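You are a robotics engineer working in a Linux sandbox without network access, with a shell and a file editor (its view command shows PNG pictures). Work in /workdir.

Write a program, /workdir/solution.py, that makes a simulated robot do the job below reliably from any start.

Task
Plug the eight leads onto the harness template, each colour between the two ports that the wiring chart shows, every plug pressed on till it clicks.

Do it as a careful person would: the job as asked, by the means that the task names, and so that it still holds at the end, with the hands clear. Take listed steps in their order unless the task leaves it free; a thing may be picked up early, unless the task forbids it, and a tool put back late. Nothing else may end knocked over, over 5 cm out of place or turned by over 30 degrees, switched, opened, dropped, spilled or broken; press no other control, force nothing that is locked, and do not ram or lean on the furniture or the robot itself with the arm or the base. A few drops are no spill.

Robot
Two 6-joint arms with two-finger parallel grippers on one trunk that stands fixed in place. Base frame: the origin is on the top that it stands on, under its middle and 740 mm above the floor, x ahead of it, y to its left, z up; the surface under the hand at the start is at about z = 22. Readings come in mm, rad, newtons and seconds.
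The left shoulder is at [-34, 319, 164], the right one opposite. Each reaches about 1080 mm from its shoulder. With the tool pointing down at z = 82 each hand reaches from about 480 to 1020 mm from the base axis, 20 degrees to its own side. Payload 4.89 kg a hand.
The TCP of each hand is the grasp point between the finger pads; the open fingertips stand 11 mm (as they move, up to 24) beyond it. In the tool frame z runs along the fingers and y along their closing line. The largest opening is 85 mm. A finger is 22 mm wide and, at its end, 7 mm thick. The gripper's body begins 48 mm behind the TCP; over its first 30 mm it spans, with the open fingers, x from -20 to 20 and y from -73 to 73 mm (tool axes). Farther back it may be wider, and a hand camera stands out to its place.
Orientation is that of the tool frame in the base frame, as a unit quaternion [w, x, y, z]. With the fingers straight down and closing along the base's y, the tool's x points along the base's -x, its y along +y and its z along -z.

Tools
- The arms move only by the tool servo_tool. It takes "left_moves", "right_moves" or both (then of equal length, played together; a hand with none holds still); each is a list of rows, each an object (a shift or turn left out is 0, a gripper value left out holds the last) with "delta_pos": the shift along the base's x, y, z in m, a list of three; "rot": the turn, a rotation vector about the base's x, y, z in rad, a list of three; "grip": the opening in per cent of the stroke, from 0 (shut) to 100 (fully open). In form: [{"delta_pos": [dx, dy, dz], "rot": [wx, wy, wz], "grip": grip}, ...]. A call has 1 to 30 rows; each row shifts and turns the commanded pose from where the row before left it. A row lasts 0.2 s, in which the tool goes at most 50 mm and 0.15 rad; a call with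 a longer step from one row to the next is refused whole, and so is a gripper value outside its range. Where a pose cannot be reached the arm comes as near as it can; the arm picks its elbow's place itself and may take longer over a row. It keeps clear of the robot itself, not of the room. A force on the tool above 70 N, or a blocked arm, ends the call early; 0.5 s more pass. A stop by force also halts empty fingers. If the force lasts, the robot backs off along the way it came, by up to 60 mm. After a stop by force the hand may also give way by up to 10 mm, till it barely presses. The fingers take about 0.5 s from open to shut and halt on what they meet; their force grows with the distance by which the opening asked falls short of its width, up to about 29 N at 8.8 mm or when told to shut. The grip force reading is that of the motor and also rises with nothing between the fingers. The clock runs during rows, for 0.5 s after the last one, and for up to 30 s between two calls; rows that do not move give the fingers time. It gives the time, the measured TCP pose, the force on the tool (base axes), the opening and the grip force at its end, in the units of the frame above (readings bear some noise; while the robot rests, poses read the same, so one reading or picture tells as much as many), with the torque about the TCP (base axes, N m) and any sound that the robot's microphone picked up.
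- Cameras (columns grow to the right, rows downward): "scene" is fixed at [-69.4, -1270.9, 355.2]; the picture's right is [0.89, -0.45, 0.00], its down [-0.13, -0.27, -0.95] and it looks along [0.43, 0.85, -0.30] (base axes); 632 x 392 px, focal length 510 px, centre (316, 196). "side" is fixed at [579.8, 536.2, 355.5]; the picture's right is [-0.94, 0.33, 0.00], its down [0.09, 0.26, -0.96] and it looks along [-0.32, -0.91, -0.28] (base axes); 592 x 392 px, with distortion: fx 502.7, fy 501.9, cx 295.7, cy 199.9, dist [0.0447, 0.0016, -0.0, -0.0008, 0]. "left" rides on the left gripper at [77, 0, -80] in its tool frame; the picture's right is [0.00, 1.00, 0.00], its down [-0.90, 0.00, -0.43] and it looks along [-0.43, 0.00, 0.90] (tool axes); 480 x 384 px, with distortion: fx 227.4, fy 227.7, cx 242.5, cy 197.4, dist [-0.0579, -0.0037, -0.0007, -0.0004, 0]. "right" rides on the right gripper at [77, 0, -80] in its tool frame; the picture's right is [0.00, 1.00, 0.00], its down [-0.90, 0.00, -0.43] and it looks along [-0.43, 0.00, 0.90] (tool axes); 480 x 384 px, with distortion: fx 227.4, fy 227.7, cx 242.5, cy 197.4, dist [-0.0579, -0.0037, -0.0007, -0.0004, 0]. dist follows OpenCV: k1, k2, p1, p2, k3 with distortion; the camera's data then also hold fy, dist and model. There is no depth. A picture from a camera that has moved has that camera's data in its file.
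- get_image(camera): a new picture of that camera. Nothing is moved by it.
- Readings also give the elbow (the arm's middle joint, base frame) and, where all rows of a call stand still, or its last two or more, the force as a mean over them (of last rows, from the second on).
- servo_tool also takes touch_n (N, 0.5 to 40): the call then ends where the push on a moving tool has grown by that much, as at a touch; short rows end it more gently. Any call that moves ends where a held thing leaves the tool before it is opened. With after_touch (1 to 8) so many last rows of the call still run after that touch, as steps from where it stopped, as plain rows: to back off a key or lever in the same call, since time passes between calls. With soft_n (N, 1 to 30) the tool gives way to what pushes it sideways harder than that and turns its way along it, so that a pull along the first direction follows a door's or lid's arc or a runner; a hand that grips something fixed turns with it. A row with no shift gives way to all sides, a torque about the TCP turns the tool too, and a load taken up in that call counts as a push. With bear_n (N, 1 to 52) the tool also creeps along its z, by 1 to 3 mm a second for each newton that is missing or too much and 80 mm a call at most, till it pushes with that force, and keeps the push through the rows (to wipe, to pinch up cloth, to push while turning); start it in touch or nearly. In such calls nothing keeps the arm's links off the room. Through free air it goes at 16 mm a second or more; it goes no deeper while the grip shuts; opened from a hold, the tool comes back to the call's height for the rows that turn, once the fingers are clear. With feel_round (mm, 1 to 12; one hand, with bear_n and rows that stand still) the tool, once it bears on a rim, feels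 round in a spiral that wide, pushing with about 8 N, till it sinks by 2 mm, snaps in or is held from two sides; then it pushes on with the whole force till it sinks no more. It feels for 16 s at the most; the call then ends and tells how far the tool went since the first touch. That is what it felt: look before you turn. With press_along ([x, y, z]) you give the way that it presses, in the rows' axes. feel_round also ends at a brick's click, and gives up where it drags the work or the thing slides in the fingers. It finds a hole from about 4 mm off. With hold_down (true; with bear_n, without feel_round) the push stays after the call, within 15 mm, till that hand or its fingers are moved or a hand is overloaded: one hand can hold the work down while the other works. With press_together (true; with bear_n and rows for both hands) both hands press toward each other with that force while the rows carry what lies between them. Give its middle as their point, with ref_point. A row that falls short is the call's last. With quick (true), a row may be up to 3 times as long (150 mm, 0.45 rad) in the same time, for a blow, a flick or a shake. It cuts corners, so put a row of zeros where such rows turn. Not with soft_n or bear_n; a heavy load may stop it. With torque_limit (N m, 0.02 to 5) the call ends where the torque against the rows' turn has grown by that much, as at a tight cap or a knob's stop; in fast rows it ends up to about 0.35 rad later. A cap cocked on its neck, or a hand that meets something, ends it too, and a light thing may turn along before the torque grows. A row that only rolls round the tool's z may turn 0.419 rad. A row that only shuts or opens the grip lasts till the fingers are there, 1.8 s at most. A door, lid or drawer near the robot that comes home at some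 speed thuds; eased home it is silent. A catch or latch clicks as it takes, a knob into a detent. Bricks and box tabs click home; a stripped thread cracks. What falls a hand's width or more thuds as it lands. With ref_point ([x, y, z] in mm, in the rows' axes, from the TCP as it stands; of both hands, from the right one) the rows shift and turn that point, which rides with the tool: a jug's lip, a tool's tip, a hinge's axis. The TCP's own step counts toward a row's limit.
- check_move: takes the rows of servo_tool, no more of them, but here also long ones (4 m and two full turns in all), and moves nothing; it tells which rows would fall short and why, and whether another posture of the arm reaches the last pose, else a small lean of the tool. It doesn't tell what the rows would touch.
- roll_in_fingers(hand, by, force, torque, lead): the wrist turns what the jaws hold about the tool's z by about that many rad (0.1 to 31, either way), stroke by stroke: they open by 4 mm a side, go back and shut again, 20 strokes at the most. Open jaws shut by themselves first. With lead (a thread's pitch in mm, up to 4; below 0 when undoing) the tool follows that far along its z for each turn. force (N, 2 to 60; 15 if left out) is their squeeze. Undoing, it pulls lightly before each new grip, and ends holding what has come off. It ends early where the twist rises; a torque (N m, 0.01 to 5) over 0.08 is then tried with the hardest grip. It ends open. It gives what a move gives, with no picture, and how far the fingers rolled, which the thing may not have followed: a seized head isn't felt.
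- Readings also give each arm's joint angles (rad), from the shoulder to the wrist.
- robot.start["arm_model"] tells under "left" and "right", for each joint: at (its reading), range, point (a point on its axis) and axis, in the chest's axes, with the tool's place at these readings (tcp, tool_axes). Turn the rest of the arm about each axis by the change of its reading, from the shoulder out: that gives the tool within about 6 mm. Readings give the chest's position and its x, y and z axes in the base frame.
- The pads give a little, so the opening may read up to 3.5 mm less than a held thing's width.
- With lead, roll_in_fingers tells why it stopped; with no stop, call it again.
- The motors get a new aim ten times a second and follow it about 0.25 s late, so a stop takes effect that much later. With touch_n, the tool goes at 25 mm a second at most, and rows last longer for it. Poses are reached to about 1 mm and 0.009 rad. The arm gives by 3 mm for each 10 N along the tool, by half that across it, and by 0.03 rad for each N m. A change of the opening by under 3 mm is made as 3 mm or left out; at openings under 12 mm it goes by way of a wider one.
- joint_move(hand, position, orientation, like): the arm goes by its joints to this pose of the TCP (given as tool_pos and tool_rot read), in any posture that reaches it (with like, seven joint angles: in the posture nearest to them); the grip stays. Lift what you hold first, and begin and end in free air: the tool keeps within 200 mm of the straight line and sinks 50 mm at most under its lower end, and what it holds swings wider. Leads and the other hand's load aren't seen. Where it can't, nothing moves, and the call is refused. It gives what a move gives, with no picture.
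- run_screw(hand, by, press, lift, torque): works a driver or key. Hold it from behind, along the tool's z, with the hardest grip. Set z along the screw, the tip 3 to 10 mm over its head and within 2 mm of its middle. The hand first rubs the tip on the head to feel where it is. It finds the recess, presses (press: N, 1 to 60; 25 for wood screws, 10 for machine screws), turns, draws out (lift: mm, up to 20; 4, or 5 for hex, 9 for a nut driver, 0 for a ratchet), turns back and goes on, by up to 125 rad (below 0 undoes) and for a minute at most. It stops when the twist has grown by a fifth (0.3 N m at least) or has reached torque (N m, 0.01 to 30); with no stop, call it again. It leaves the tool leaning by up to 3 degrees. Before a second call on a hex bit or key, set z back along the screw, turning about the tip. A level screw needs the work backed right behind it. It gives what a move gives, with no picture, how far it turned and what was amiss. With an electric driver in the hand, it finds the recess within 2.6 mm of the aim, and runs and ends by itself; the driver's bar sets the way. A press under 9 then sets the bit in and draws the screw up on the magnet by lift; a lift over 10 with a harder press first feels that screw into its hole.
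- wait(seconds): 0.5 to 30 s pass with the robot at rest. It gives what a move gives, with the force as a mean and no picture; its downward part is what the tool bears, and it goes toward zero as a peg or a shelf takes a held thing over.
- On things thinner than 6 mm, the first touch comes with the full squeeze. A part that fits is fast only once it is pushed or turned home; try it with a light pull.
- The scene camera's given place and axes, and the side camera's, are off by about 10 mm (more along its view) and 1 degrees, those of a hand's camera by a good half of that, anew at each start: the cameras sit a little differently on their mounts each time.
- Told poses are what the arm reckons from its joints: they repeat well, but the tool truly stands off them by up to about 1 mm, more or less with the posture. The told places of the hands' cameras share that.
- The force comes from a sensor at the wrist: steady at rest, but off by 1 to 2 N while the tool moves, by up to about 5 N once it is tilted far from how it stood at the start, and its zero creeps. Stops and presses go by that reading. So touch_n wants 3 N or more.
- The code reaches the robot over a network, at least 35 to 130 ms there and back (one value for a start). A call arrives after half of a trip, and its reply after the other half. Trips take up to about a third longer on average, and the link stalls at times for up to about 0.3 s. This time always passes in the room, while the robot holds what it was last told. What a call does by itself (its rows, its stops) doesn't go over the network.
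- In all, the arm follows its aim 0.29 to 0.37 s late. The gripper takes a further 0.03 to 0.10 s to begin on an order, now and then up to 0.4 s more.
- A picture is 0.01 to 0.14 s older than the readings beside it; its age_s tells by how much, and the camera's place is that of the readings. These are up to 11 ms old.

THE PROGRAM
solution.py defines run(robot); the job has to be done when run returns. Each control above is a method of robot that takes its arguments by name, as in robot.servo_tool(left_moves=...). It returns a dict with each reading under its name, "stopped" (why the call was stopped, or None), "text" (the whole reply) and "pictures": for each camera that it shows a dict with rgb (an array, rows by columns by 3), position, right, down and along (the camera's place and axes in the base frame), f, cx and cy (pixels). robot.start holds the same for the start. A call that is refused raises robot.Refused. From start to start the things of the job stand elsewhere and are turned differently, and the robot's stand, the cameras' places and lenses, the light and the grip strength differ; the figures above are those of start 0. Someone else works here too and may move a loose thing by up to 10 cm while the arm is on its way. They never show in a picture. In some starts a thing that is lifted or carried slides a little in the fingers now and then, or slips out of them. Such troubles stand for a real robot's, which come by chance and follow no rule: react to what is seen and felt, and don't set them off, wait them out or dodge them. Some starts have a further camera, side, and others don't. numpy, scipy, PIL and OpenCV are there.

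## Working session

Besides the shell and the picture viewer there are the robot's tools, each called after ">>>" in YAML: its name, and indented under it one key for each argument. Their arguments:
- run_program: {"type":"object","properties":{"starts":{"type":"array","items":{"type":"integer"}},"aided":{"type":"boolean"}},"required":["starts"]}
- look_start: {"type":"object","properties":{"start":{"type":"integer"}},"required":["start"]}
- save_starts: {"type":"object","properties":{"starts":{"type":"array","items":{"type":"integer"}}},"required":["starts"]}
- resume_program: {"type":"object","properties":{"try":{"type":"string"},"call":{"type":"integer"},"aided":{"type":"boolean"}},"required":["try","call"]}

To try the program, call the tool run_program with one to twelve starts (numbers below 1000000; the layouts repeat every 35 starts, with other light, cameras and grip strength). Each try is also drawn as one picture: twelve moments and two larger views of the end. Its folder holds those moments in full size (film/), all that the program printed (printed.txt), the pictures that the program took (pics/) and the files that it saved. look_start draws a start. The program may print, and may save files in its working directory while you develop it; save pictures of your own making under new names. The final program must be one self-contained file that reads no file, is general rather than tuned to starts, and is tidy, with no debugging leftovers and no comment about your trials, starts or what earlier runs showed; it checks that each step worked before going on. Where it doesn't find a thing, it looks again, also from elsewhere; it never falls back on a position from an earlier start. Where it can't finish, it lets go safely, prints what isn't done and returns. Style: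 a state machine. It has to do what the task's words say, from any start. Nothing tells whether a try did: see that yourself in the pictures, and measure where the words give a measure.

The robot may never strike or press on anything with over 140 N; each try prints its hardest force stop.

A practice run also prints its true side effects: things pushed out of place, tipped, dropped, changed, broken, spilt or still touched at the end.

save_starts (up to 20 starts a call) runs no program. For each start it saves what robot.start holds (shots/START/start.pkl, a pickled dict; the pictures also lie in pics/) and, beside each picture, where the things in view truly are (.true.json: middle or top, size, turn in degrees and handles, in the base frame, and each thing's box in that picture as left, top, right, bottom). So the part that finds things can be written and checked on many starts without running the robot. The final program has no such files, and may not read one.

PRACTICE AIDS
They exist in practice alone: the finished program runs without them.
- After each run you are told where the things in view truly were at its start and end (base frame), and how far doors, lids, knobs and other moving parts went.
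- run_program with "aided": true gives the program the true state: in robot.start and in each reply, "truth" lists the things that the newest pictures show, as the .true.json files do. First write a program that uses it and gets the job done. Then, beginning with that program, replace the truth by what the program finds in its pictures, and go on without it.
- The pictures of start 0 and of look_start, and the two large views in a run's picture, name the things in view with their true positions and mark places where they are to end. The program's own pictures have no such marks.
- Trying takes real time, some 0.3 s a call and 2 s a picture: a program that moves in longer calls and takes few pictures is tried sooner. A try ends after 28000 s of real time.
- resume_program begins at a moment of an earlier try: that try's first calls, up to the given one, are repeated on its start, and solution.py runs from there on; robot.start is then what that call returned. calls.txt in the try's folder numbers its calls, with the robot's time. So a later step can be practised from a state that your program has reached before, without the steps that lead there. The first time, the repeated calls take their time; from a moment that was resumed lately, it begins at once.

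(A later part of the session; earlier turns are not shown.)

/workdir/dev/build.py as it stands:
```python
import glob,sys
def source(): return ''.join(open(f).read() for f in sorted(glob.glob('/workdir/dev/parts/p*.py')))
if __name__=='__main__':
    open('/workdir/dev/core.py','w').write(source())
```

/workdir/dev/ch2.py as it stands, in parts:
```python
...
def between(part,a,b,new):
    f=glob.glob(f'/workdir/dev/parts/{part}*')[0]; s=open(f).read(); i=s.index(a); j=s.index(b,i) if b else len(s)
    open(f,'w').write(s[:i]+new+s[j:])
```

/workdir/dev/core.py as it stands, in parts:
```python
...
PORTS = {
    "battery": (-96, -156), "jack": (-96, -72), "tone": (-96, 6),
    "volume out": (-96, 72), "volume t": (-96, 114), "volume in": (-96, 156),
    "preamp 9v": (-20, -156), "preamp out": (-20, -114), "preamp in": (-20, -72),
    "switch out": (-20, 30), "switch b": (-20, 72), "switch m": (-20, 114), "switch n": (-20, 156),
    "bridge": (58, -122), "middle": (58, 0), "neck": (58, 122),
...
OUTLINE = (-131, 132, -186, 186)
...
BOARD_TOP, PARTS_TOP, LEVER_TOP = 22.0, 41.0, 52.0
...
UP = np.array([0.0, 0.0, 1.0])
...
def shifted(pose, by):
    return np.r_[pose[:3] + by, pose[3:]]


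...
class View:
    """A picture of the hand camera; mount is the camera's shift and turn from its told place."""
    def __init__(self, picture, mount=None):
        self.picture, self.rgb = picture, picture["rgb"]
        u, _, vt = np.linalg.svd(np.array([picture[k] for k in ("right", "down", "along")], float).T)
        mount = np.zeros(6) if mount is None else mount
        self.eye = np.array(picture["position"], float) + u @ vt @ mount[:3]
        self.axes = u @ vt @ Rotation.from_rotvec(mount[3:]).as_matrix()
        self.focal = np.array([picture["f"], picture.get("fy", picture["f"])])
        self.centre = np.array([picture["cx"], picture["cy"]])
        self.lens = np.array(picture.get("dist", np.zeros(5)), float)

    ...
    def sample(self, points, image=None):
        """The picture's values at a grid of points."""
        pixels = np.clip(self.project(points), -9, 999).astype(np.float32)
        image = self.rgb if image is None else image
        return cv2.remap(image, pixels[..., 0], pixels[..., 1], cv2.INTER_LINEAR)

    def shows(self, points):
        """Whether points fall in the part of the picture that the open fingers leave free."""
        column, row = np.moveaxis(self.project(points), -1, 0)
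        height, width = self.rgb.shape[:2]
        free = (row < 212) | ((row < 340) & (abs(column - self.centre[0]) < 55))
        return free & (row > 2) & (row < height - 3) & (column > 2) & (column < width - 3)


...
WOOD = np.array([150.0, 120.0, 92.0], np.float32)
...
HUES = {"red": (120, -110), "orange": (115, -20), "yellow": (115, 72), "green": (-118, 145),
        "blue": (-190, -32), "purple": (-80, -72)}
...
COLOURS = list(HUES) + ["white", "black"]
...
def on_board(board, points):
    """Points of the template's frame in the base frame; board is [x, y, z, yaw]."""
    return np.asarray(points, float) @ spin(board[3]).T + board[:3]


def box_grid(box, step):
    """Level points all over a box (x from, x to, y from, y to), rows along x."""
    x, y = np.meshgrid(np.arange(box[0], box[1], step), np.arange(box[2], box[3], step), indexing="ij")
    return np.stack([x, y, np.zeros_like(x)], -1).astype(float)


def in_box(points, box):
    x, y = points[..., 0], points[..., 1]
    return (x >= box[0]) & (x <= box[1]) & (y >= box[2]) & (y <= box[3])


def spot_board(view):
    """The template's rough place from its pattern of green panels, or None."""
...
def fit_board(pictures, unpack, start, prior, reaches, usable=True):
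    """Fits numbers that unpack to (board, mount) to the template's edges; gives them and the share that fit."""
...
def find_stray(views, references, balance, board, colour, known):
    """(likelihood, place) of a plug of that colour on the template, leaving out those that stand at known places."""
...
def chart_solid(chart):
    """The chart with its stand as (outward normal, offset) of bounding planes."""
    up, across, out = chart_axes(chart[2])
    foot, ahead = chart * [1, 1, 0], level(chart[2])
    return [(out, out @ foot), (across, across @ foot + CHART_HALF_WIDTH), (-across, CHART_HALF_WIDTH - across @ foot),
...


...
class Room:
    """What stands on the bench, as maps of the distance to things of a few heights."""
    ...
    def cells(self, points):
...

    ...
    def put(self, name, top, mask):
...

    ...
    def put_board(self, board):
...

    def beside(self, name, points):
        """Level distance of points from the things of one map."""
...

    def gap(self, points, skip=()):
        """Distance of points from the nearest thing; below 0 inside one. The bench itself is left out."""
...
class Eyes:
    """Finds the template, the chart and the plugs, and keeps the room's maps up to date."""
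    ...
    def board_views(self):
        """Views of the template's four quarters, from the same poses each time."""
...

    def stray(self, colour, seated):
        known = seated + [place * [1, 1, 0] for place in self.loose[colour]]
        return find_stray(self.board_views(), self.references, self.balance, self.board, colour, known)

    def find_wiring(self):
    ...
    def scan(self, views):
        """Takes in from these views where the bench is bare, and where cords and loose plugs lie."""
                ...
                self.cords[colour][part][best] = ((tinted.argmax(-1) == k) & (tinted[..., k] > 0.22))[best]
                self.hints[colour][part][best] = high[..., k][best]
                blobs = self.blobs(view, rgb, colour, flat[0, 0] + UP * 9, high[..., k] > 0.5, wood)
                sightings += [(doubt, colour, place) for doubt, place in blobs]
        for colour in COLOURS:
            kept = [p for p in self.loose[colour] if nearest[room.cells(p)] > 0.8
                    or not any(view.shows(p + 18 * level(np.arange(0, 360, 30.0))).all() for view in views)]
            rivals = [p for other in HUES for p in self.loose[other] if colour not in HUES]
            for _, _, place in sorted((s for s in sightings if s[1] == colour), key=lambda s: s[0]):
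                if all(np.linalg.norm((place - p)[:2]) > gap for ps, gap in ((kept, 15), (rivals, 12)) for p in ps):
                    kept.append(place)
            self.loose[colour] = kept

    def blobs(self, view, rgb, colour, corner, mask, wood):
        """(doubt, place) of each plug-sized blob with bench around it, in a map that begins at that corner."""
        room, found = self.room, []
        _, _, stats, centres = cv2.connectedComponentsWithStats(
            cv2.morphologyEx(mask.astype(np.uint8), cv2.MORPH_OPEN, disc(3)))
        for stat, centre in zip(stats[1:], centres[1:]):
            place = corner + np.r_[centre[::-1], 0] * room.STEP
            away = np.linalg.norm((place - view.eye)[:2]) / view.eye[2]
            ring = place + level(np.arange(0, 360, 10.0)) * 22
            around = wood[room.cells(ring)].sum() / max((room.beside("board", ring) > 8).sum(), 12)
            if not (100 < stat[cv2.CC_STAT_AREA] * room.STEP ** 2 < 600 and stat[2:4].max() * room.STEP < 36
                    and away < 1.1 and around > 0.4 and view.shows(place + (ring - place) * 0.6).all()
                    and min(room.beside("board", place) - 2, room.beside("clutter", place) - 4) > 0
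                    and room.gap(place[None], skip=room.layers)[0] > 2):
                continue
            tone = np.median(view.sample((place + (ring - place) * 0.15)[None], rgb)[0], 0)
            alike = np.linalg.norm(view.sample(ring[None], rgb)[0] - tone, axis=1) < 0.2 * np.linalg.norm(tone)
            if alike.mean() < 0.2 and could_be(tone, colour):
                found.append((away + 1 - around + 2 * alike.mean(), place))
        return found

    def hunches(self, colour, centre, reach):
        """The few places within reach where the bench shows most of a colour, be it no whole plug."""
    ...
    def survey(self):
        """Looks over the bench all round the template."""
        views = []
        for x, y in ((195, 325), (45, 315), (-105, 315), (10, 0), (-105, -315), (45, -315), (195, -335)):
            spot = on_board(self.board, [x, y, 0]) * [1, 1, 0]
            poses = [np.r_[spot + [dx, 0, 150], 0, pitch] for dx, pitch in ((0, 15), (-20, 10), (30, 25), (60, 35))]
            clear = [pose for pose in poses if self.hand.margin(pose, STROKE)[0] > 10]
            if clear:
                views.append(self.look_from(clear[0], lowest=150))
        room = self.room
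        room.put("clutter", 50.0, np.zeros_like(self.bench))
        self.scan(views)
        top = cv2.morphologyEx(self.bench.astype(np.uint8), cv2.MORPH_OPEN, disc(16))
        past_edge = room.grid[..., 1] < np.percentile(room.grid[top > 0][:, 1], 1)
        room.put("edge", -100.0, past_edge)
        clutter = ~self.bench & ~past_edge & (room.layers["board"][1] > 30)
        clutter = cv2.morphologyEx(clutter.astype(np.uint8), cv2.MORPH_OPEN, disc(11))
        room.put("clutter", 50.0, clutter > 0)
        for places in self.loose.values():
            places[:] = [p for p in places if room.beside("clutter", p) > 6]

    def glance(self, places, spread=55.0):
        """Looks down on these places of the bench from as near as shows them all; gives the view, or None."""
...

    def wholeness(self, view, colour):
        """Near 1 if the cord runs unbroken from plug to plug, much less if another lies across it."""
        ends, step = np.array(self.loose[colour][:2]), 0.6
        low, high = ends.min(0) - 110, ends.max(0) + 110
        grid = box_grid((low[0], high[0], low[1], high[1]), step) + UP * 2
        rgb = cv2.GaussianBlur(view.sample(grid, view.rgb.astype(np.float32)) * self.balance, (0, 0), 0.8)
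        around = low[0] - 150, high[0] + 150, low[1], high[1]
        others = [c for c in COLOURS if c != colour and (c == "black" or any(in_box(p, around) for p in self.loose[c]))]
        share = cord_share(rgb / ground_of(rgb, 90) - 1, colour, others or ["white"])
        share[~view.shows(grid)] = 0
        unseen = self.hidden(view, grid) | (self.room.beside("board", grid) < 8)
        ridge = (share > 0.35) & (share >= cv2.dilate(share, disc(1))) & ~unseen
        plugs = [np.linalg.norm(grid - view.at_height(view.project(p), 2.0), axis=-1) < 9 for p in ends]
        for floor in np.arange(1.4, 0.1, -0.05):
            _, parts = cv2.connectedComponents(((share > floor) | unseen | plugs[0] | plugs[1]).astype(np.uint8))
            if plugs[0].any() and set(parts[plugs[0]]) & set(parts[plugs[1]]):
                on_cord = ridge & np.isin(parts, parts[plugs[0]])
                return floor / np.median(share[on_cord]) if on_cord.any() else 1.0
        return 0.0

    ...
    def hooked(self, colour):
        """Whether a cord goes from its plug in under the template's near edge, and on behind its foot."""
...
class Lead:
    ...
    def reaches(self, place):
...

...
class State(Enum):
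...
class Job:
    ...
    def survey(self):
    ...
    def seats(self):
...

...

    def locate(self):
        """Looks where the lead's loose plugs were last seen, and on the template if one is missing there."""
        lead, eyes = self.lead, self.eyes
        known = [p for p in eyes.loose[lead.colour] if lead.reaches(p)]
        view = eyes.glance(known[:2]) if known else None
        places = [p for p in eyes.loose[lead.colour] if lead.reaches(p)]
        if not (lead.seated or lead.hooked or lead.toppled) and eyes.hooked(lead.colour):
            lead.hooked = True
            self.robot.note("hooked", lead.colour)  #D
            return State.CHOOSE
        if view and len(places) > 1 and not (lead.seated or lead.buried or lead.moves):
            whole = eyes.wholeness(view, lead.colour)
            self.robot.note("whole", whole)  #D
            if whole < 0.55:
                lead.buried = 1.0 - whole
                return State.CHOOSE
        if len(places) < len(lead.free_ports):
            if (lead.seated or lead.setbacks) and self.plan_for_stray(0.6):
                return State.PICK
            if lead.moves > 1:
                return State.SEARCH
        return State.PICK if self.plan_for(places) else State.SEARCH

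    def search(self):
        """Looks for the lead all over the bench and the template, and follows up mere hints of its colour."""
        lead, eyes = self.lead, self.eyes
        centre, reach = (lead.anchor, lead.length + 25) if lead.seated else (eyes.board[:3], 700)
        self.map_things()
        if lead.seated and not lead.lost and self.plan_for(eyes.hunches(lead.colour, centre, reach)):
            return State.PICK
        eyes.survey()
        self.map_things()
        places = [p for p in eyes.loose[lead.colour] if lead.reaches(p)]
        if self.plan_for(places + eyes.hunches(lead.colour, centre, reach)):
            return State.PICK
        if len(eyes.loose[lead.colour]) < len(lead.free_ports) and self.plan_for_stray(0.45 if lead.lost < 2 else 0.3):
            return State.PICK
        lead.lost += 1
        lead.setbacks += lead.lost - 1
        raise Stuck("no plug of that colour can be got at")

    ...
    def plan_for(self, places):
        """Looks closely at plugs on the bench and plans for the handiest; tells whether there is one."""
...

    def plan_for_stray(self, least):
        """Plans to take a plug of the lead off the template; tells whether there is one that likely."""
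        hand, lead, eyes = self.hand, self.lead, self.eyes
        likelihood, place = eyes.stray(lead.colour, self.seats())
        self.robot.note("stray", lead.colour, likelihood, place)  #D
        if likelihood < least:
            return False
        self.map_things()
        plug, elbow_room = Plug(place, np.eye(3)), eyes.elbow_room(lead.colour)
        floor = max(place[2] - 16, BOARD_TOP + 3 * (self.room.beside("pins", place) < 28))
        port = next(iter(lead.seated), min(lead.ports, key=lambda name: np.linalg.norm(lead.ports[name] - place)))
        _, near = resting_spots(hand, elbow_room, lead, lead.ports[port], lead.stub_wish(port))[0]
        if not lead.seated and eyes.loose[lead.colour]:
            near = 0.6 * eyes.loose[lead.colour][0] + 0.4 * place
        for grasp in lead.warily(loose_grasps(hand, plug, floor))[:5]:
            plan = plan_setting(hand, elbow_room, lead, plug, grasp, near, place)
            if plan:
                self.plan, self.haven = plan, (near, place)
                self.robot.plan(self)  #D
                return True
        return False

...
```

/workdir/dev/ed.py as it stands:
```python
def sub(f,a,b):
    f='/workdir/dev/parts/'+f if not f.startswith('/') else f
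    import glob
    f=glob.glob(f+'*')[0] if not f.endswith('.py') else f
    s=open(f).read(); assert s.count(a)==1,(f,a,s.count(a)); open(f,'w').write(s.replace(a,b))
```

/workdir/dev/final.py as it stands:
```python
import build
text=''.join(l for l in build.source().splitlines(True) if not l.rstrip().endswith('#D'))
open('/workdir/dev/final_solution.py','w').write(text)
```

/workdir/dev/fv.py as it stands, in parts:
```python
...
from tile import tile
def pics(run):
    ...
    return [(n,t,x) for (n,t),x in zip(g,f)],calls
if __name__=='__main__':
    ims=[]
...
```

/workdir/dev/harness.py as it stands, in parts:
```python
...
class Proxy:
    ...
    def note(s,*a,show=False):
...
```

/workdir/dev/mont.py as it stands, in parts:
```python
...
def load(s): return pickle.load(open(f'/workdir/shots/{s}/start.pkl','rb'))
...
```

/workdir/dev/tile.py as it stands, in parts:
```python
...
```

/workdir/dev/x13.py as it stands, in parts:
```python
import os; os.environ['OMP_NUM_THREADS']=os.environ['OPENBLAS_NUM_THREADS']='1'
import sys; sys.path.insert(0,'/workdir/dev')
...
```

View /workdir/dev/a.png

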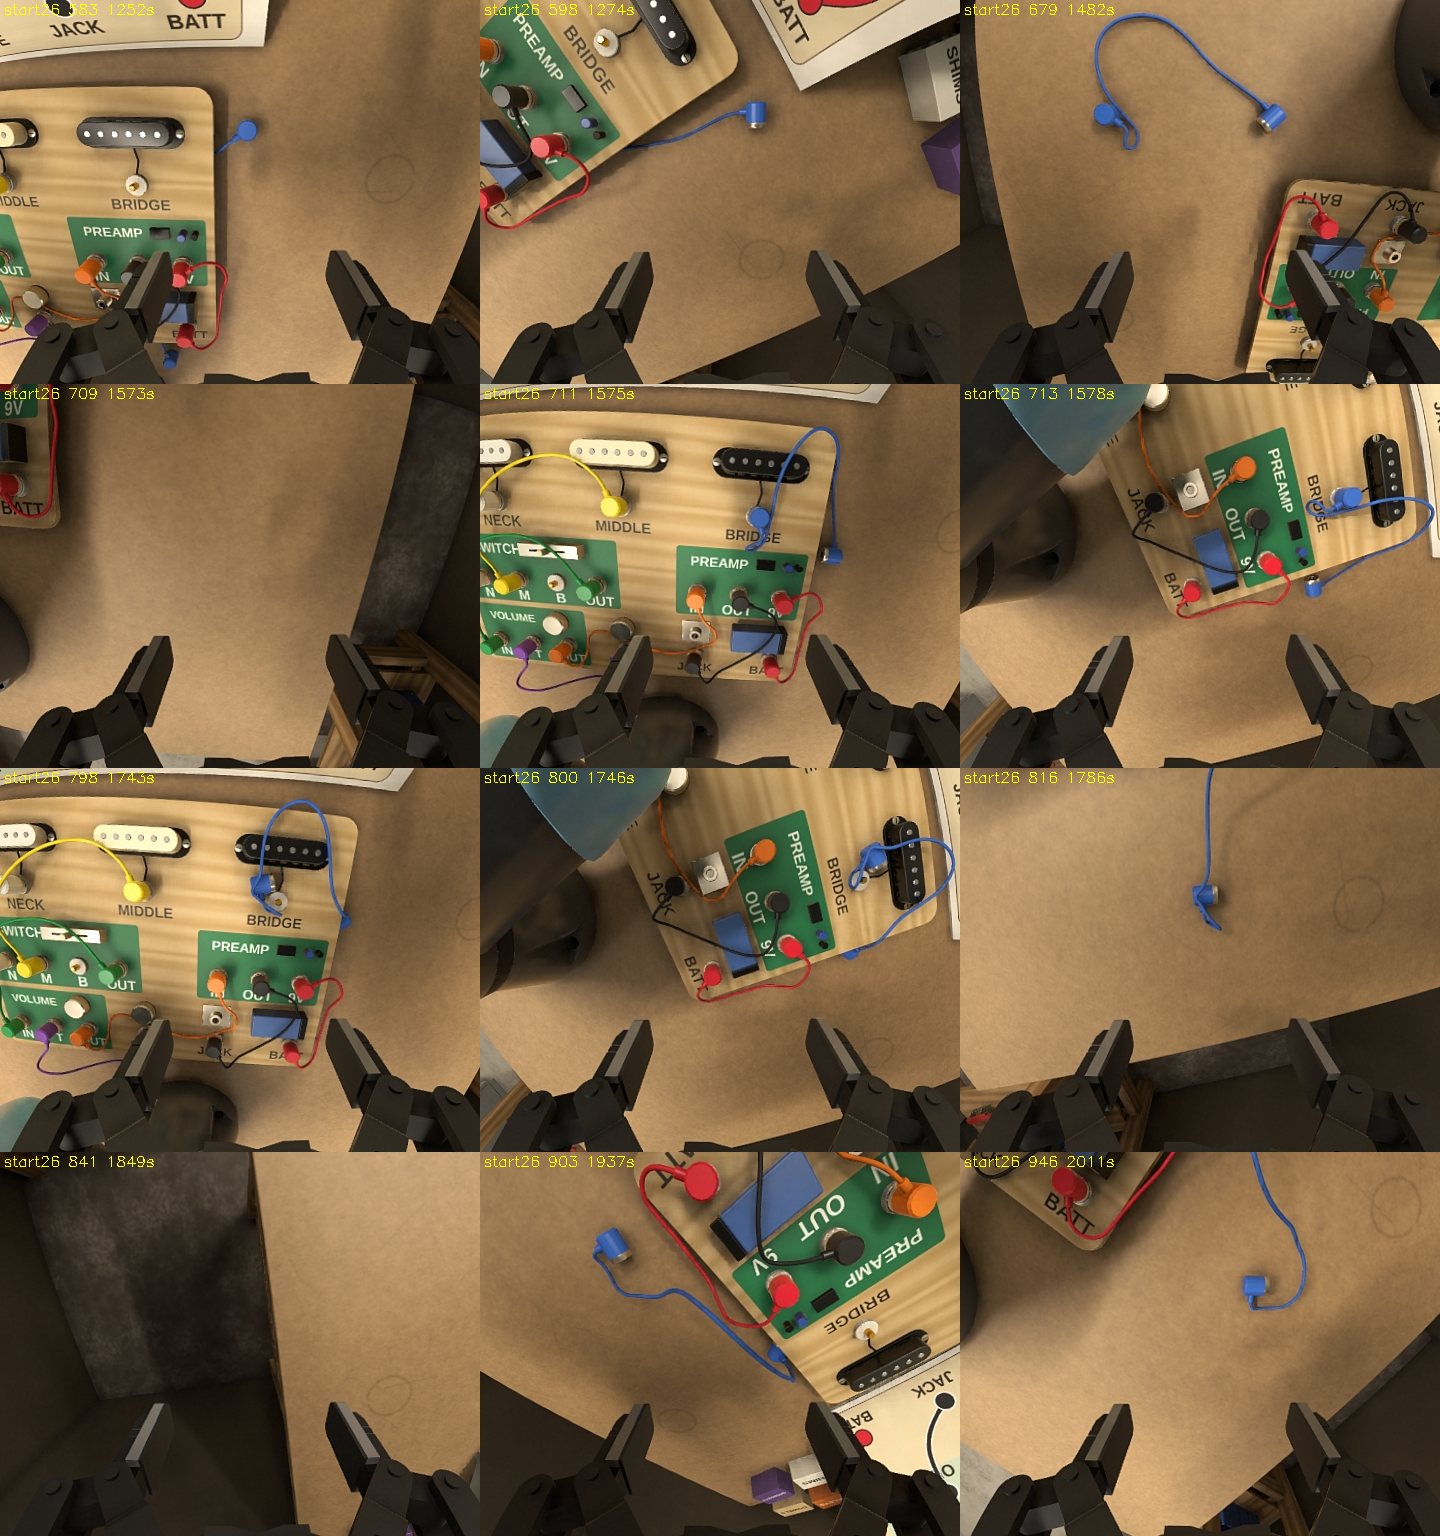

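```bash
cd /workdir/dev; export PYTHONPATH=$PYTHONPATH:.; cat > k18.py <<'E'
import os; os.environ['OMP_NUM_THREADS']=os.environ['OPENBLAS_NUM_THREADS']='1'
import sys,glob,json,cv2,numpy as np,itertools,pickle
from core import *
from fv import pics
np.set_printoptions(suppress=True,precision=1,linewidth=200)
def ld(f):
    p=json.load(open(f[:-3]+'json')); p['rgb']=cv2.imread(f)[:,:,::-1].copy(); return p
class H:
    def __init__(s): s.room=Room()
def setup(run):
    P,_=pics(run); pictures=[ld(p[2]) for p in P[:6]]
    first=View(pictures[0]); rough=spot_board(first)
    x,s=max((fit_board(pictures, lambda x: (x[:4], x[4:]), np.r_[shifted(rough, first.axes @ shift), shift, 0, 0, 0],
              lambda x: np.r_[x[4:7] / 20, (x[2] - BOARD_TOP) * 0.5], (12, 9, 7, 5, 3, 2, 1.5)) for shift in itertools.product((-9, 0, 9), (-9, 0, 9), (0,))),key=lambda f:f[1])
    e=Eyes(H()); e.board,mount=x[:4],x[4:]; e.room.put_board(e.board)
    around = box_grid((-200, 100, -260, 260), 4.0); outside = ~in_box(around, np.array(OUTLINE) * 1.15)
    around = on_board(e.board, around) * [1, 1, 0]; views = [View(p, mount) for p in pictures]
    e.balance = (WOOD / np.median(np.vstack([v.sample(around)[outside & v.shows(around)] for v in views]), 0)).astype(np.float32)
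    V=lambda i:View(ld(P[i][2]),mount)
    e.references=[V(i) for i in range(7,11)]
    e.room.planes=[chart_solid(np.r_[on_board(e.board,[OUTLINE[1]+20,0,0])[:2],e.board[3]])]
    sv=iter([V(i) for i in range(11,18)]); e.look_from=lambda *a,**k:next(sv); e.hand.margin=lambda *a:[99]
    e.survey()
    pos=np.array([json.load(open(p[2][:-3]+'json'))['position'] for p in P])
    quads=[i for i in range(18,len(P)-3) if abs(pos[i:i+4]-pos[7:11]).max()<6]
    return e,P,V,quads
if __name__=='__main__':
  for run in sys.argv[1:]:
    e,P,V,quads=setup(run); print(run,e.board)
    for i in quads[:9]:
        views=[V(j) for j in range(i,i+4)]
        e.loose={c:[] for c in COLOURS}; e.scan(views)
        ports=[on_board(e.board,[*p,4]) for p in PORTS.values()]
        out=[]
        for c in COLOURS:
            l,p=find_stray(views,e.references,e.balance,e.board,c,ports)
            if l>0.45: out.append(f'{c} {l:.2f} {p-e.board[:3]}')
        print(' ',P[i][0],'stray',out,'bench',{c:[p-e.board[:3] for p in ps] for c,ps in e.loose.items() if ps},flush=True)
E
time timeout 500 python k18.py 037_start26 037_start23 037_start28 | sed 's/array//g'
```

```text
037_start26 [ 321.7 -385.2   22.4   -0.1]
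  98 stray ['white 0.47 [-17.7 168.5  16. ]'] bench {'orange': [([  55.5, -199.2,  -11.4])], 'green': [([  17.3, -334.1,  -11.4])], 'blue': [([-173.2, -127. ,  -11.4]), ([ 103.1, -213.6,  -11.4])]}
  260 stray ['blue 0.62 [ -61.7 -147.9   16. ]'] bench {'orange': [([  55.8, -199.2,  -11.4])], 'green': [([  17.3, -334.4,  -11.4])], 'blue': [([-173.5, -127.1,  -11.4]), ([ 103.3, -213.8,  -11.4])]}
  321 stray ['blue 0.59 [ -64.7 -143.4   20. ]', 'white 0.46 [  1.8 195.5  20. ]'] bench {'orange': [([  55.6, -199.3,  -11.4])], 'green': [([  17.2, -334.6,  -11.4])], 'blue': [([-173.4, -127.1,  -11.4]), ([ 103.1, -213.9,  -11.4])]}
  600 stray ['white 0.55 [  1.8 195.5  20. ]', 'black 0.59 [  79.2 -196.1    8. ]'] bench {'blue': [([-171.6, -127.7,  -11.4]), ([ 125.8, -219.1,  -11.4])]}
  711 stray ['blue 0.61 [  49.3 -127.1   16. ]', 'white 0.55 [  1.8 195.5  20. ]', 'black 0.46 [  53.7 -196.1    8. ]'] bench {'blue': [([  25.7, -210.5,  -11.4])]}
  798 stray ['blue 0.87 [  70.3 -106.1    8. ]'] bench {'blue': [([  45. , -196.7,  -11.4])]}
  818 stray ['blue 0.54 [ -61.7 -144.9   20. ]', 'white 0.53 [  3.3 195.5  20. ]'] bench {'blue': [([  41.9, -197.3,  -11.4])]}
  843 stray ['blue 0.49 [ -61.7 -144.9   20. ]', 'white 0.54 [  1.8 195.5  20. ]'] bench {'blue': [([  43. , -196.8,  -11.4]), ([-113. , -228.6,  -11.4])]}
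037_start23 [ 370.  -383.2   22.8   -0.1]
  237 stray ['white 0.66 [ -4.  195.5   8. ]'] bench {'orange': [([-155.4, -230.5,  -11.8]), ([  93.6, -289.1,  -11.8])], 'blue': [([-143.4, -129.6,  -11.8]), ([ 130.6, -228.4,  -11.8])]}
  679 stray ['blue 0.57 [-132.4 -137.2    8. ]', 'white 0.67 [ -1.  195.5  12. ]'] bench {'blue': [([-141.1, -144.6,  -11.8]), ([ 137. , -288.9,  -11.8])]}
  703 stray ['blue 0.56 [-132.4 -138.7    8. ]', 'white 0.67 [ -4.  195.5   8. ]'] bench {'blue': [([-141. , -144.7,  -11.8]), ([ 131.1, -299.7,  -11.8])]}
037_start28 [ 320.3 -383.3   22.7    0.1]
  285 stray ['red 0.70 [ -10.2 -164.5   20. ]', 'white 0.59 [-63.2 118.9   8. ]'] bench {'orange': [([-114.7, -291.2,  -11.7])], 'yellow': [([   2.6, -252.1,  -11.7])], 'blue': [([  71.1, -202.7,  -11.7])]}
  664 stray ['white 0.60 [-64.7 118.9   8. ]'] bench {'blue': [([  71.4, -202.9,  -11.7])], 'white': [([-183.5,   -2.1,  -11.7])]}
  686 stray ['white 0.59 [-64.7 118.9   8. ]', 'black 0.57 [ -55.3 -103.1   16. ]'] bench {'blue': [([  71. , -202.5,  -11.7])]}
  748 stray ['white 0.59 [-64.7 118.9   8. ]', 'black 0.58 [ -55.3 -101.6   16. ]'] bench {'blue': [([  71. , -202.5,  -11.7])]}
  942 stray ['white 0.59 [-64.7 118.9   8. ]', 'black 0.58 [ -55.3 -101.6   16. ]'] bench {}
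  1026 stray ['blue 0.55 [ 53.6 195.6  24. ]', 'white 0.59 [-64.7 118.9   8. ]', 'black 0.60 [ -55.3 -101.6   16. ]'] bench {'white': [([-181.6,   -5.2,  -11.7])]}
  1261 stray ['blue 0.58 [-10.7  80.   20. ]', 'white 0.59 [-64.7 118.9   8. ]', 'black 0.56 [ -55.3 -103.1   16. ]'] bench {'white': [([-182.2,   -4.4,  -11.7])]}
  1303 stray ['blue 0.58 [  67.7 -113.4   20. ]', 'white 0.60 [-64.7 118.9   8. ]', 'black 0.59 [ -55.3 -101.6   16. ]'] bench {'white': [([-183.5,   -2.3,  -11.7])]}
  1345 stray ['blue 0.60 [  67.7 -113.4   20. ]', 'white 0.59 [-64.7 118.9   8. ]', 'black 0.61 [ -55.3 -101.6   16. ]'] bench {'white': [([-182.4,   -3.9,  -11.7])]}
real	5m16.158s
user	5m13.149s
sys	0m0.972s
```

```bash
cd /workdir/dev; export PYTHONPATH=$PYTHONPATH:.; cat > /tmp/e.py <<'E'
from ch2 import *
sub('p5','''            for _, _, place in sorted((s for s in sightings if s[1] == colour), key=lambda s: s[0]):
''','''            found = [place for _, of, place in sorted(sightings, key=lambda s: s[0]) if of == colour]
            found += [p for p in self.loose[colour] if colour in HUES and self.hints[colour][room.cells(p)] > 0.5]
            for place in found:
''')
sub('p5','''    def stray(self, colour, seated):
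        known = seated + [place * [1, 1, 0] for place in self.loose[colour]]
        return find_stray(self.board_views(), self.references, self.balance, self.board, colour, known)
''','''    def stray(self, views, colour, seated):
        known = seated + [place * [1, 1, 0] for place in self.loose[colour]]
        return find_stray(views, self.references, self.balance, self.board, colour, known)
''')
between('p7','''    def locate(self):''','''    def search(self):''','''    def places(self):
        """Where the loose plugs of the lead in hand were last seen."""
        return [place for place in self.eyes.loose[self.lead.colour] if self.lead.reaches(place)]

    def one_is_missing(self):
        return len(self.places()) < len(self.lead.free_ports)

    def locate(self):
        """Looks where the lead's loose plugs were last seen, and about the template if one is missing there."""
        lead, eyes = self.lead, self.eyes
        view = eyes.glance(self.places()[:2]) if self.places() else None
        if not (lead.seated or lead.hooked or lead.toppled) and eyes.hooked(lead.colour):
            lead.hooked = True
            self.robot.note("hooked", lead.colour)  #D
            return State.CHOOSE
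        if view and not (self.one_is_missing() or lead.seated or lead.buried or lead.moves):
            whole = eyes.wholeness(view, lead.colour)
            self.robot.note("whole", whole)  #D
            if whole < 0.55:
                lead.buried = 1.0 - whole
                return State.CHOOSE
        if self.one_is_missing() and (lead.seated or lead.setbacks):
            views = eyes.board_views()
            eyes.scan(views)
            if self.one_is_missing() and self.plan_for_stray(views, 0.68):
                return State.PICK
        if self.one_is_missing() and lead.moves > 1:
            return State.SEARCH
        return State.PICK if self.plan_for(self.places()) else State.SEARCH

''')
sub('p7','''        places = [p for p in eyes.loose[lead.colour] if lead.reaches(p)]
        if self.plan_for(places + eyes.hunches(lead.colour, centre, reach)):
            return State.PICK
        if len(eyes.loose[lead.colour]) < len(lead.free_ports) and self.plan_for_stray(0.45 if lead.lost < 2 else 0.3):
''','''        if self.plan_for(self.places() + eyes.hunches(lead.colour, centre, reach)):
            return State.PICK
        if self.one_is_missing() and self.plan_for_stray(eyes.board_views(), 0.45 if lead.lost < 2 else 0.3):
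''')
sub('p7','def plan_for_stray(self, least):','def plan_for_stray(self, views, least):')
sub('p7','eyes.stray(lead.colour, self.seats())','eyes.stray(views, lead.colour, self.seats())')
E
python /tmp/e.py && python build.py && sed -n '/def places/,/def haven_for/p' core.py; cat ch2.py; sed -n '/for colour in COLOURS:\n            kept/p' core.py; grep -n "kept = \[p for" -A10 core.py
```

```text
    def places(self):
        """Where the loose plugs of the lead in hand were last seen."""
        return [place for place in self.eyes.loose[self.lead.colour] if self.lead.reaches(place)]

    def one_is_missing(self):
        return len(self.places()) < len(self.lead.free_ports)

    def locate(self):
        """Looks where the lead's loose plugs were last seen, and about the template if one is missing there."""
        lead, eyes = self.lead, self.eyes
        view = eyes.glance(self.places()[:2]) if self.places() else None
        if not (lead.seated or lead.hooked or lead.toppled) and eyes.hooked(lead.colour):
            lead.hooked = True
            self.robot.note("hooked", lead.colour)  #D
            return State.CHOOSE
        if view and not (self.one_is_missing() or lead.seated or lead.buried or lead.moves):
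            whole = eyes.wholeness(view, lead.colour)
            self.robot.note("whole", whole)  #D
            if whole < 0.55:
                lead.buried = 1.0 - whole
                return State.CHOOSE
        if self.one_is_missing() and (lead.seated or lead.setbacks):
            views = eyes.board_views()
            eyes.scan(views)
            if self.one_is_missing() and self.plan_for_stray(views, 0.68):
                return State.PICK
        if self.one_is_missing() and lead.moves > 1:
            return State.SEARCH
        return State.PICK if self.plan_for(self.places()) else State.SEARCH

    def search(self):
        """Looks for the lead all over the bench and the template, and follows up mere hints of its colour."""
        lead, eyes = self.lead, self.eyes
        centre, reach = (lead.anchor, lead.length + 25) if lead.seated else (eyes.board[:3], 700)
        self.map_things()
        if lead.seated and not lead.lost and self.plan_for(eyes.hunches(lead.colour, centre, reach)):
            return State.PICK
        eyes.survey()
        self.map_things()
        if self.plan_for(self.places() + eyes.hunches(lead.colour, centre, reach)):
            return State.PICK
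        if self.one_is_missing() and self.plan_for_stray(eyes.board_views(), 0.45 if lead.lost < 2 else 0.3):
            return State.PICK
        lead.lost += 1
        lead.setbacks += lead.lost - 1
        raise Stuck("no plug of that colour can be got at")

    def haven_for(self, plug):
from ed import sub
import glob
def between(part,a,b,new):
    f=glob.glob(f'/workdir/dev/parts/{part}*')[0]; s=open(f).read(); i=s.index(a); j=s.index(b,i) if b else len(s)
    open(f,'w').write(s[:i]+new+s[j:])
1048:            kept = [p for p in self.loose[colour] if nearest[room.cells(p)] > 0.8
1049-                    or not any(view.shows(p + 18 * level(np.arange(0, 360, 30.0))).all() for view in views)]
1050-            rivals = [p for other in HUES for p in self.loose[other] if colour not in HUES]
1051-            found = [place for _, of, place in sorted(sightings, key=lambda s: s[0]) if of == colour]
1052-            found += [p for p in self.loose[colour] if colour in HUES and self.hints[colour][room.cells(p)] > 0.5]
1053-            for place in found:
1054-                if all(np.linalg.norm((place - p)[:2]) > gap for ps, gap in ((kept, 15), (rivals, 12)) for p in ps):
1055-                    kept.append(place)
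1056-            self.loose[colour] = kept
1057-
1058-    def blobs(self, view, rgb, colour, corner, mask, wood):
```

```bash
cd /workdir/dev; export PYTHONPATH=$PYTHONPATH:.; python final.py; python unused.py; awk 'length>120' final_solution.py; python -m pyflakes final_solution.py 2>/dev/null; time timeout 200 python dry.py 1 2>&1 | tail -5; cp final_solution.py ../solution.py; cp final_solution.py final_040.py; ls ../runs | grep -E "start(32|33|34|409|410|413|385|387|396|399|402|403)$"
```

```text
once: ['recover', 'press', 'lay_out', 'choose', 'make_room', 'plug_in', 'check', 'locate', 'withdraw', 'search', 'find_template', 'set_aside', 'pick', 'report']
['print("Not done: no lead is plugged on, as the template or the chart could not be read.")', 'print(f"Not done: {\', \'.join(missing)}." if missing else "All eight leads are plugged on.")']
real	0m0.609s
user	0m0.740s
sys	0m0.048s
```

```bash
cd /workdir/dev; export PYTHONPATH=$PYTHONPATH:.; cat > /tmp/t.py <<'E'
from k18 import *
e,P,V,quads=setup('037_start25')
print({c:[p.round() for p in ps] for c,ps in e.loose.items()})
views=[V(j) for j in range(7,11)]; e.scan(views)
print({c:len(ps) for c,ps in e.loose.items()}, e.stray(views,'red',[]))
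for i in range(18,len(P)):
    if P[i][0]>330: break
    p=V(i).eye
    if p[2]>190:
        e.scan([V(i)]); print(P[i][0],p.round(),{c:len(ps) for c,ps in e.loose.items() if c in('yellow','orange','green')})
E
timeout 200 python /tmp/t.py | sed 's/array//g' & timeout 100 python dry.py 1 2 17 2>&1 | tail -3; wait
```

```text
{'red': [([ 393., -141.,   11.]), ([ 230., -150.,   11.])], 'orange': [([ 176., -701.,   11.]), ([ 397., -692.,   11.]), ([  75., -856.,   11.])], 'yellow': [([ 124., -667.,   11.]), ([ 307., -794.,   11.])], 'green': [([ 352., -695.,   11.]), ([ 590., -744.,   11.])], 'blue': [([ 534., -652.,   11.]), ([ 248., -623.,   11.])], 'purple': [([444.,   9.,  11.]), ([281.,   3.,  11.])], 'white': [([ 283., -189.,   11.]), ([ 129., -244.,   11.])], 'black': [([194., -84.,  11.]), ([351., -36.,  11.])]}
{'red': 2, 'orange': 3, 'yellow': 2, 'green': 2, 'blue': 2, 'purple': 2, 'white': 2, 'black': 3} (0.0, None)
39 [ 205. -218.  195.] {'orange': 3, 'yellow': 2, 'green': 2}
61 [393. -68. 195.] {'orange': 3, 'yellow': 2, 'green': 2}
84 [ 214. -728.  225.] {'orange': 3, 'yellow': 2, 'green': 2}
88 [ 388. -634.  225.] {'orange': 3, 'yellow': 2, 'green': 2}
119 [478. -71. 196.] {'orange': 3, 'yellow': 2, 'green': 2}
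142 [ 468. -719.  225.] {'orange': 3, 'yellow': 2, 'green': 2}
144 [ 122. -664.  195.] {'orange': 4, 'yellow': 2, 'green': 2}
165 [434. -82. 195.] {'orange': 4, 'yellow': 3, 'green': 2}
188 [486. -82. 192.] {'orange': 4, 'yellow': 3, 'green': 2}
211 [ 468. -718.  225.] {'orange': 3, 'yellow': 3, 'green': 1}
233 [429. -76. 195.] {'orange': 3, 'yellow': 2, 'green': 2}
256 [162. -18. 194.] {'orange': 3, 'yellow': 2, 'green': 3}
281 [359.   8. 196.] {'orange': 3, 'yellow': 2, 'green': 2}
302 [ 164. -124.  196.] {'orange': 3, 'yellow': 2, 'green': 1}
321 [ 158. -119.  195.] {'orange': 3, 'yellow': 2, 'green': 1}
013_start2 1 cpu 22 sim 1174 aside 6 ['red', 'whi', 'bla', 'ora', 'pur', 'yel', 'gre', 'blu'] [] Counter({'4.0/58.0': 4, '4.0/66.0': 2})
All eight leads are plugged on.
013_start17 1 cpu 24 sim 1182 aside 6 ['red', 'whi', 'yel', 'bla', 'ora', 'pur', 'gre', 'blu'] [] Counter({'4.0/66.0': 2, '4.0/58.0': 2, '4.0/50.0': 2})
```

```bash
cd /workdir/dev; export PYTHONPATH=$PYTHONPATH:.; cat > /tmp/e.py <<'E'
from ch2 import *
sub('p5','''        room.put("clutter", 50.0, np.zeros_like(self.bench))
        self.scan(views)
''','''        for name in ("clutter", "edge"):
            room.put(name, 0.0, np.zeros_like(self.bench))
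        self.scan(views)
''')
sub('p5','''            places[:] = [p for p in places if room.beside("clutter", p) > 6]
''','''            places[:] = filter(self.on_open_bench, places)

    def on_open_bench(self, place):
        return all(self.room.beside(name, place) > gap for name, gap in (("board", 2), ("clutter", 5), ("edge", 1)))
''')
sub('p5','''                    and min(room.beside("board", place) - 2, room.beside("clutter", place) - 4) > 0
                    and room.gap(place[None], skip=room.layers)[0] > 2):
''','''                    and self.on_open_bench(place) and room.gap(place[None], skip=room.layers)[0] > 2):
''')
sub('p5','''    def wholeness(self, view, colour):
        """Near 1 if the cord runs unbroken from plug to plug, much less if another lies across it."""
        ends, step = np.array(self.loose[colour][:2]), 0.6
        low, high = ends.min(0) - 110, ends.max(0) + 110
        grid = box_grid((low[0], high[0], low[1], high[1]), step) + UP * 2
''','''    def wholeness(self, view, colour, ends):
        """Near 1 if the cord runs unbroken between plugs at these places, much less if another lies across it."""
        low, high = np.min(ends, 0) - 110, np.max(ends, 0) + 110
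        grid = box_grid((low[0], high[0], low[1], high[1]), 0.6) + UP * 2
''')
sub('p7','''            whole = eyes.wholeness(view, lead.colour)
''','''            whole = max(eyes.wholeness(view, lead.colour, ends) for ends in itertools.combinations(self.places(), 2))
''')
sub('p7','''        view = eyes.glance(self.places()[:2]) if self.places() else None
''','''        known = self.places()
        view = eyes.glance(known[:2]) if known else None
        if len(known) > max(len(self.places()), 2) and self.places():
            view = eyes.glance(self.places()[:2])
''')
E
python /tmp/e.py && python build.py; cat > /tmp/t.py <<'E'
from k18 import *
e,P,V,quads=setup('037_start25')
print({c:len(ps) for c,ps in e.loose.items()})
for i in range(18,len(P)):
    if P[i][0]>215: break
    p=V(i).eye
    if p[2]>190:
        v=V(i); e.scan([v]); print(P[i][0],p.round(),{c:(len(ps),round(max([e.wholeness(v,c,x) for x in itertools.combinations(ps,2)],default=-1),2)) for c,ps in e.loose.items() if c in('yellow','orange','green','blue')})
E
timeout 200 python /tmp/t.py | sed 's/array//g; s/np.float32//g; s/np.float64//g' & grep -n "wholeness" dry.py; wait
```

```text
{'red': 2, 'orange': 2, 'yellow': 2, 'green': 2, 'blue': 2, 'purple': 2, 'white': 2, 'black': 2}
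39 [ 205. -218.  195.] {'orange': (2, 0.0), 'yellow': (2, 1.0), 'green': (2, 0.0), 'blue': (2, 0.0)}
61 [393. -68. 195.] {'orange': (2, 0.0), 'yellow': (2, 0.0), 'green': (2, 0.0), 'blue': (2, 0.0)}
84 [ 214. -728.  225.] {'orange': (2, 0.0), 'yellow': (2, (0.15)), 'green': (2, 0.0), 'blue': (2, 0.0)}
88 [ 388. -634.  225.] {'orange': (2, 0.0), 'yellow': (2, 0.0), 'green': (2, 0.0), 'blue': (2, (0.56))}
119 [478. -71. 196.] {'orange': (2, 0.0), 'yellow': (2, 0.0), 'green': (2, 0.0), 'blue': (3, (0.75))}
142 [ 468. -719.  225.] {'orange': (2, 0.0), 'yellow': (2, 0.0), 'green': (2, 0.0), 'blue': (3, 0.0)}
144 [ 122. -664.  195.] {'orange': (2, 0.0), 'yellow': (2, (0.32)), 'green': (2, 0.0), 'blue': (3, 0.0)}
165 [434. -82. 195.] {'orange': (2, 0.0), 'yellow': (3, (0.62)), 'green': (2, 0.0), 'blue': (2, 0.0)}
188 [486. -82. 192.] {'orange': (2, 0.0), 'yellow': (3, (0.75)), 'green': (2, 0.0), 'blue': (2, 0.0)}
211 [ 468. -718.  225.] {'orange': (1, -1), 'yellow': (3, 0.0), 'green': (1, -1), 'blue': (2, 0.0)}
```

```bash
cd /workdir/dev; export PYTHONPATH=$PYTHONPATH:.; cat > /tmp/e.py <<'E'
from ch2 import *
sub('p7','''            whole = max(eyes.wholeness(view, lead.colour, ends) for ends in itertools.combinations(self.places(), 2))
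''','''            pairs = itertools.combinations(filter(view.shows, self.places()), 2)
            whole = max((eyes.wholeness(view, lead.colour, ends) for ends in pairs), default=0.5)
''')
sub('p7','''        if view and not (self.one_is_missing() or lead.seated''','''        if view and not (self.one_is_missing() or lead.seated''')
E
python /tmp/e.py && python build.py; grep -n "wholeness\|glance" dry.py; timeout 100 python dry.py 1 2 2>&1 | tail -3; python final.py; python unused.py; awk 'length>120' final_solution.py; sed -n '/def locate/,/def search/p' final_solution.py; cp final_solution.py ../solution.py; cp final_solution.py final_040.py
```

```text
== REPORT blue
All eight leads are plugged on.
013_start2 1 cpu 27 sim 1174 aside 6 ['red', 'whi', 'bla', 'ora', 'pur', 'yel', 'gre', 'blu'] [] Counter({'4.0/58.0': 4, '4.0/66.0': 2})
once: ['plug_in', 'set_aside', 'check', 'find_template', 'recover', 'report', 'choose', 'pick', 'locate', 'make_room', 'lay_out', 'press', 'search', 'withdraw']
['print("Not done: no lead is plugged on, as the template or the chart could not be read.")', 'print(f"Not done: {\', \'.join(missing)}." if missing else "All eight leads are plugged on.")']
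    def locate(self):
        """Looks where the lead's loose plugs were last seen, and about the template if one is missing there."""
        lead, eyes = self.lead, self.eyes
        known = self.places()
        view = eyes.glance(known[:2]) if known else None
        if len(known) > max(len(self.places()), 2) and self.places():
            view = eyes.glance(self.places()[:2])
        if not (lead.seated or lead.hooked or lead.toppled) and eyes.hooked(lead.colour):
            lead.hooked = True
            return State.CHOOSE
        if view and not (self.one_is_missing() or lead.seated or lead.buried or lead.moves):
            pairs = itertools.combinations(filter(view.shows, self.places()), 2)
            whole = max((eyes.wholeness(view, lead.colour, ends) for ends in pairs), default=0.5)
            if whole < 0.55:
                lead.buried = 1.0 - whole
                return State.CHOOSE
        if self.one_is_missing() and (lead.seated or lead.setbacks):
            views = eyes.board_views()
            eyes.scan(views)
            if self.one_is_missing() and self.plan_for_stray(views, 0.68):
                return State.PICK
        if self.one_is_missing() and lead.moves > 1:
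            return State.SEARCH
        return State.PICK if self.plan_for(self.places()) else State.SEARCH

    def search(self):
```

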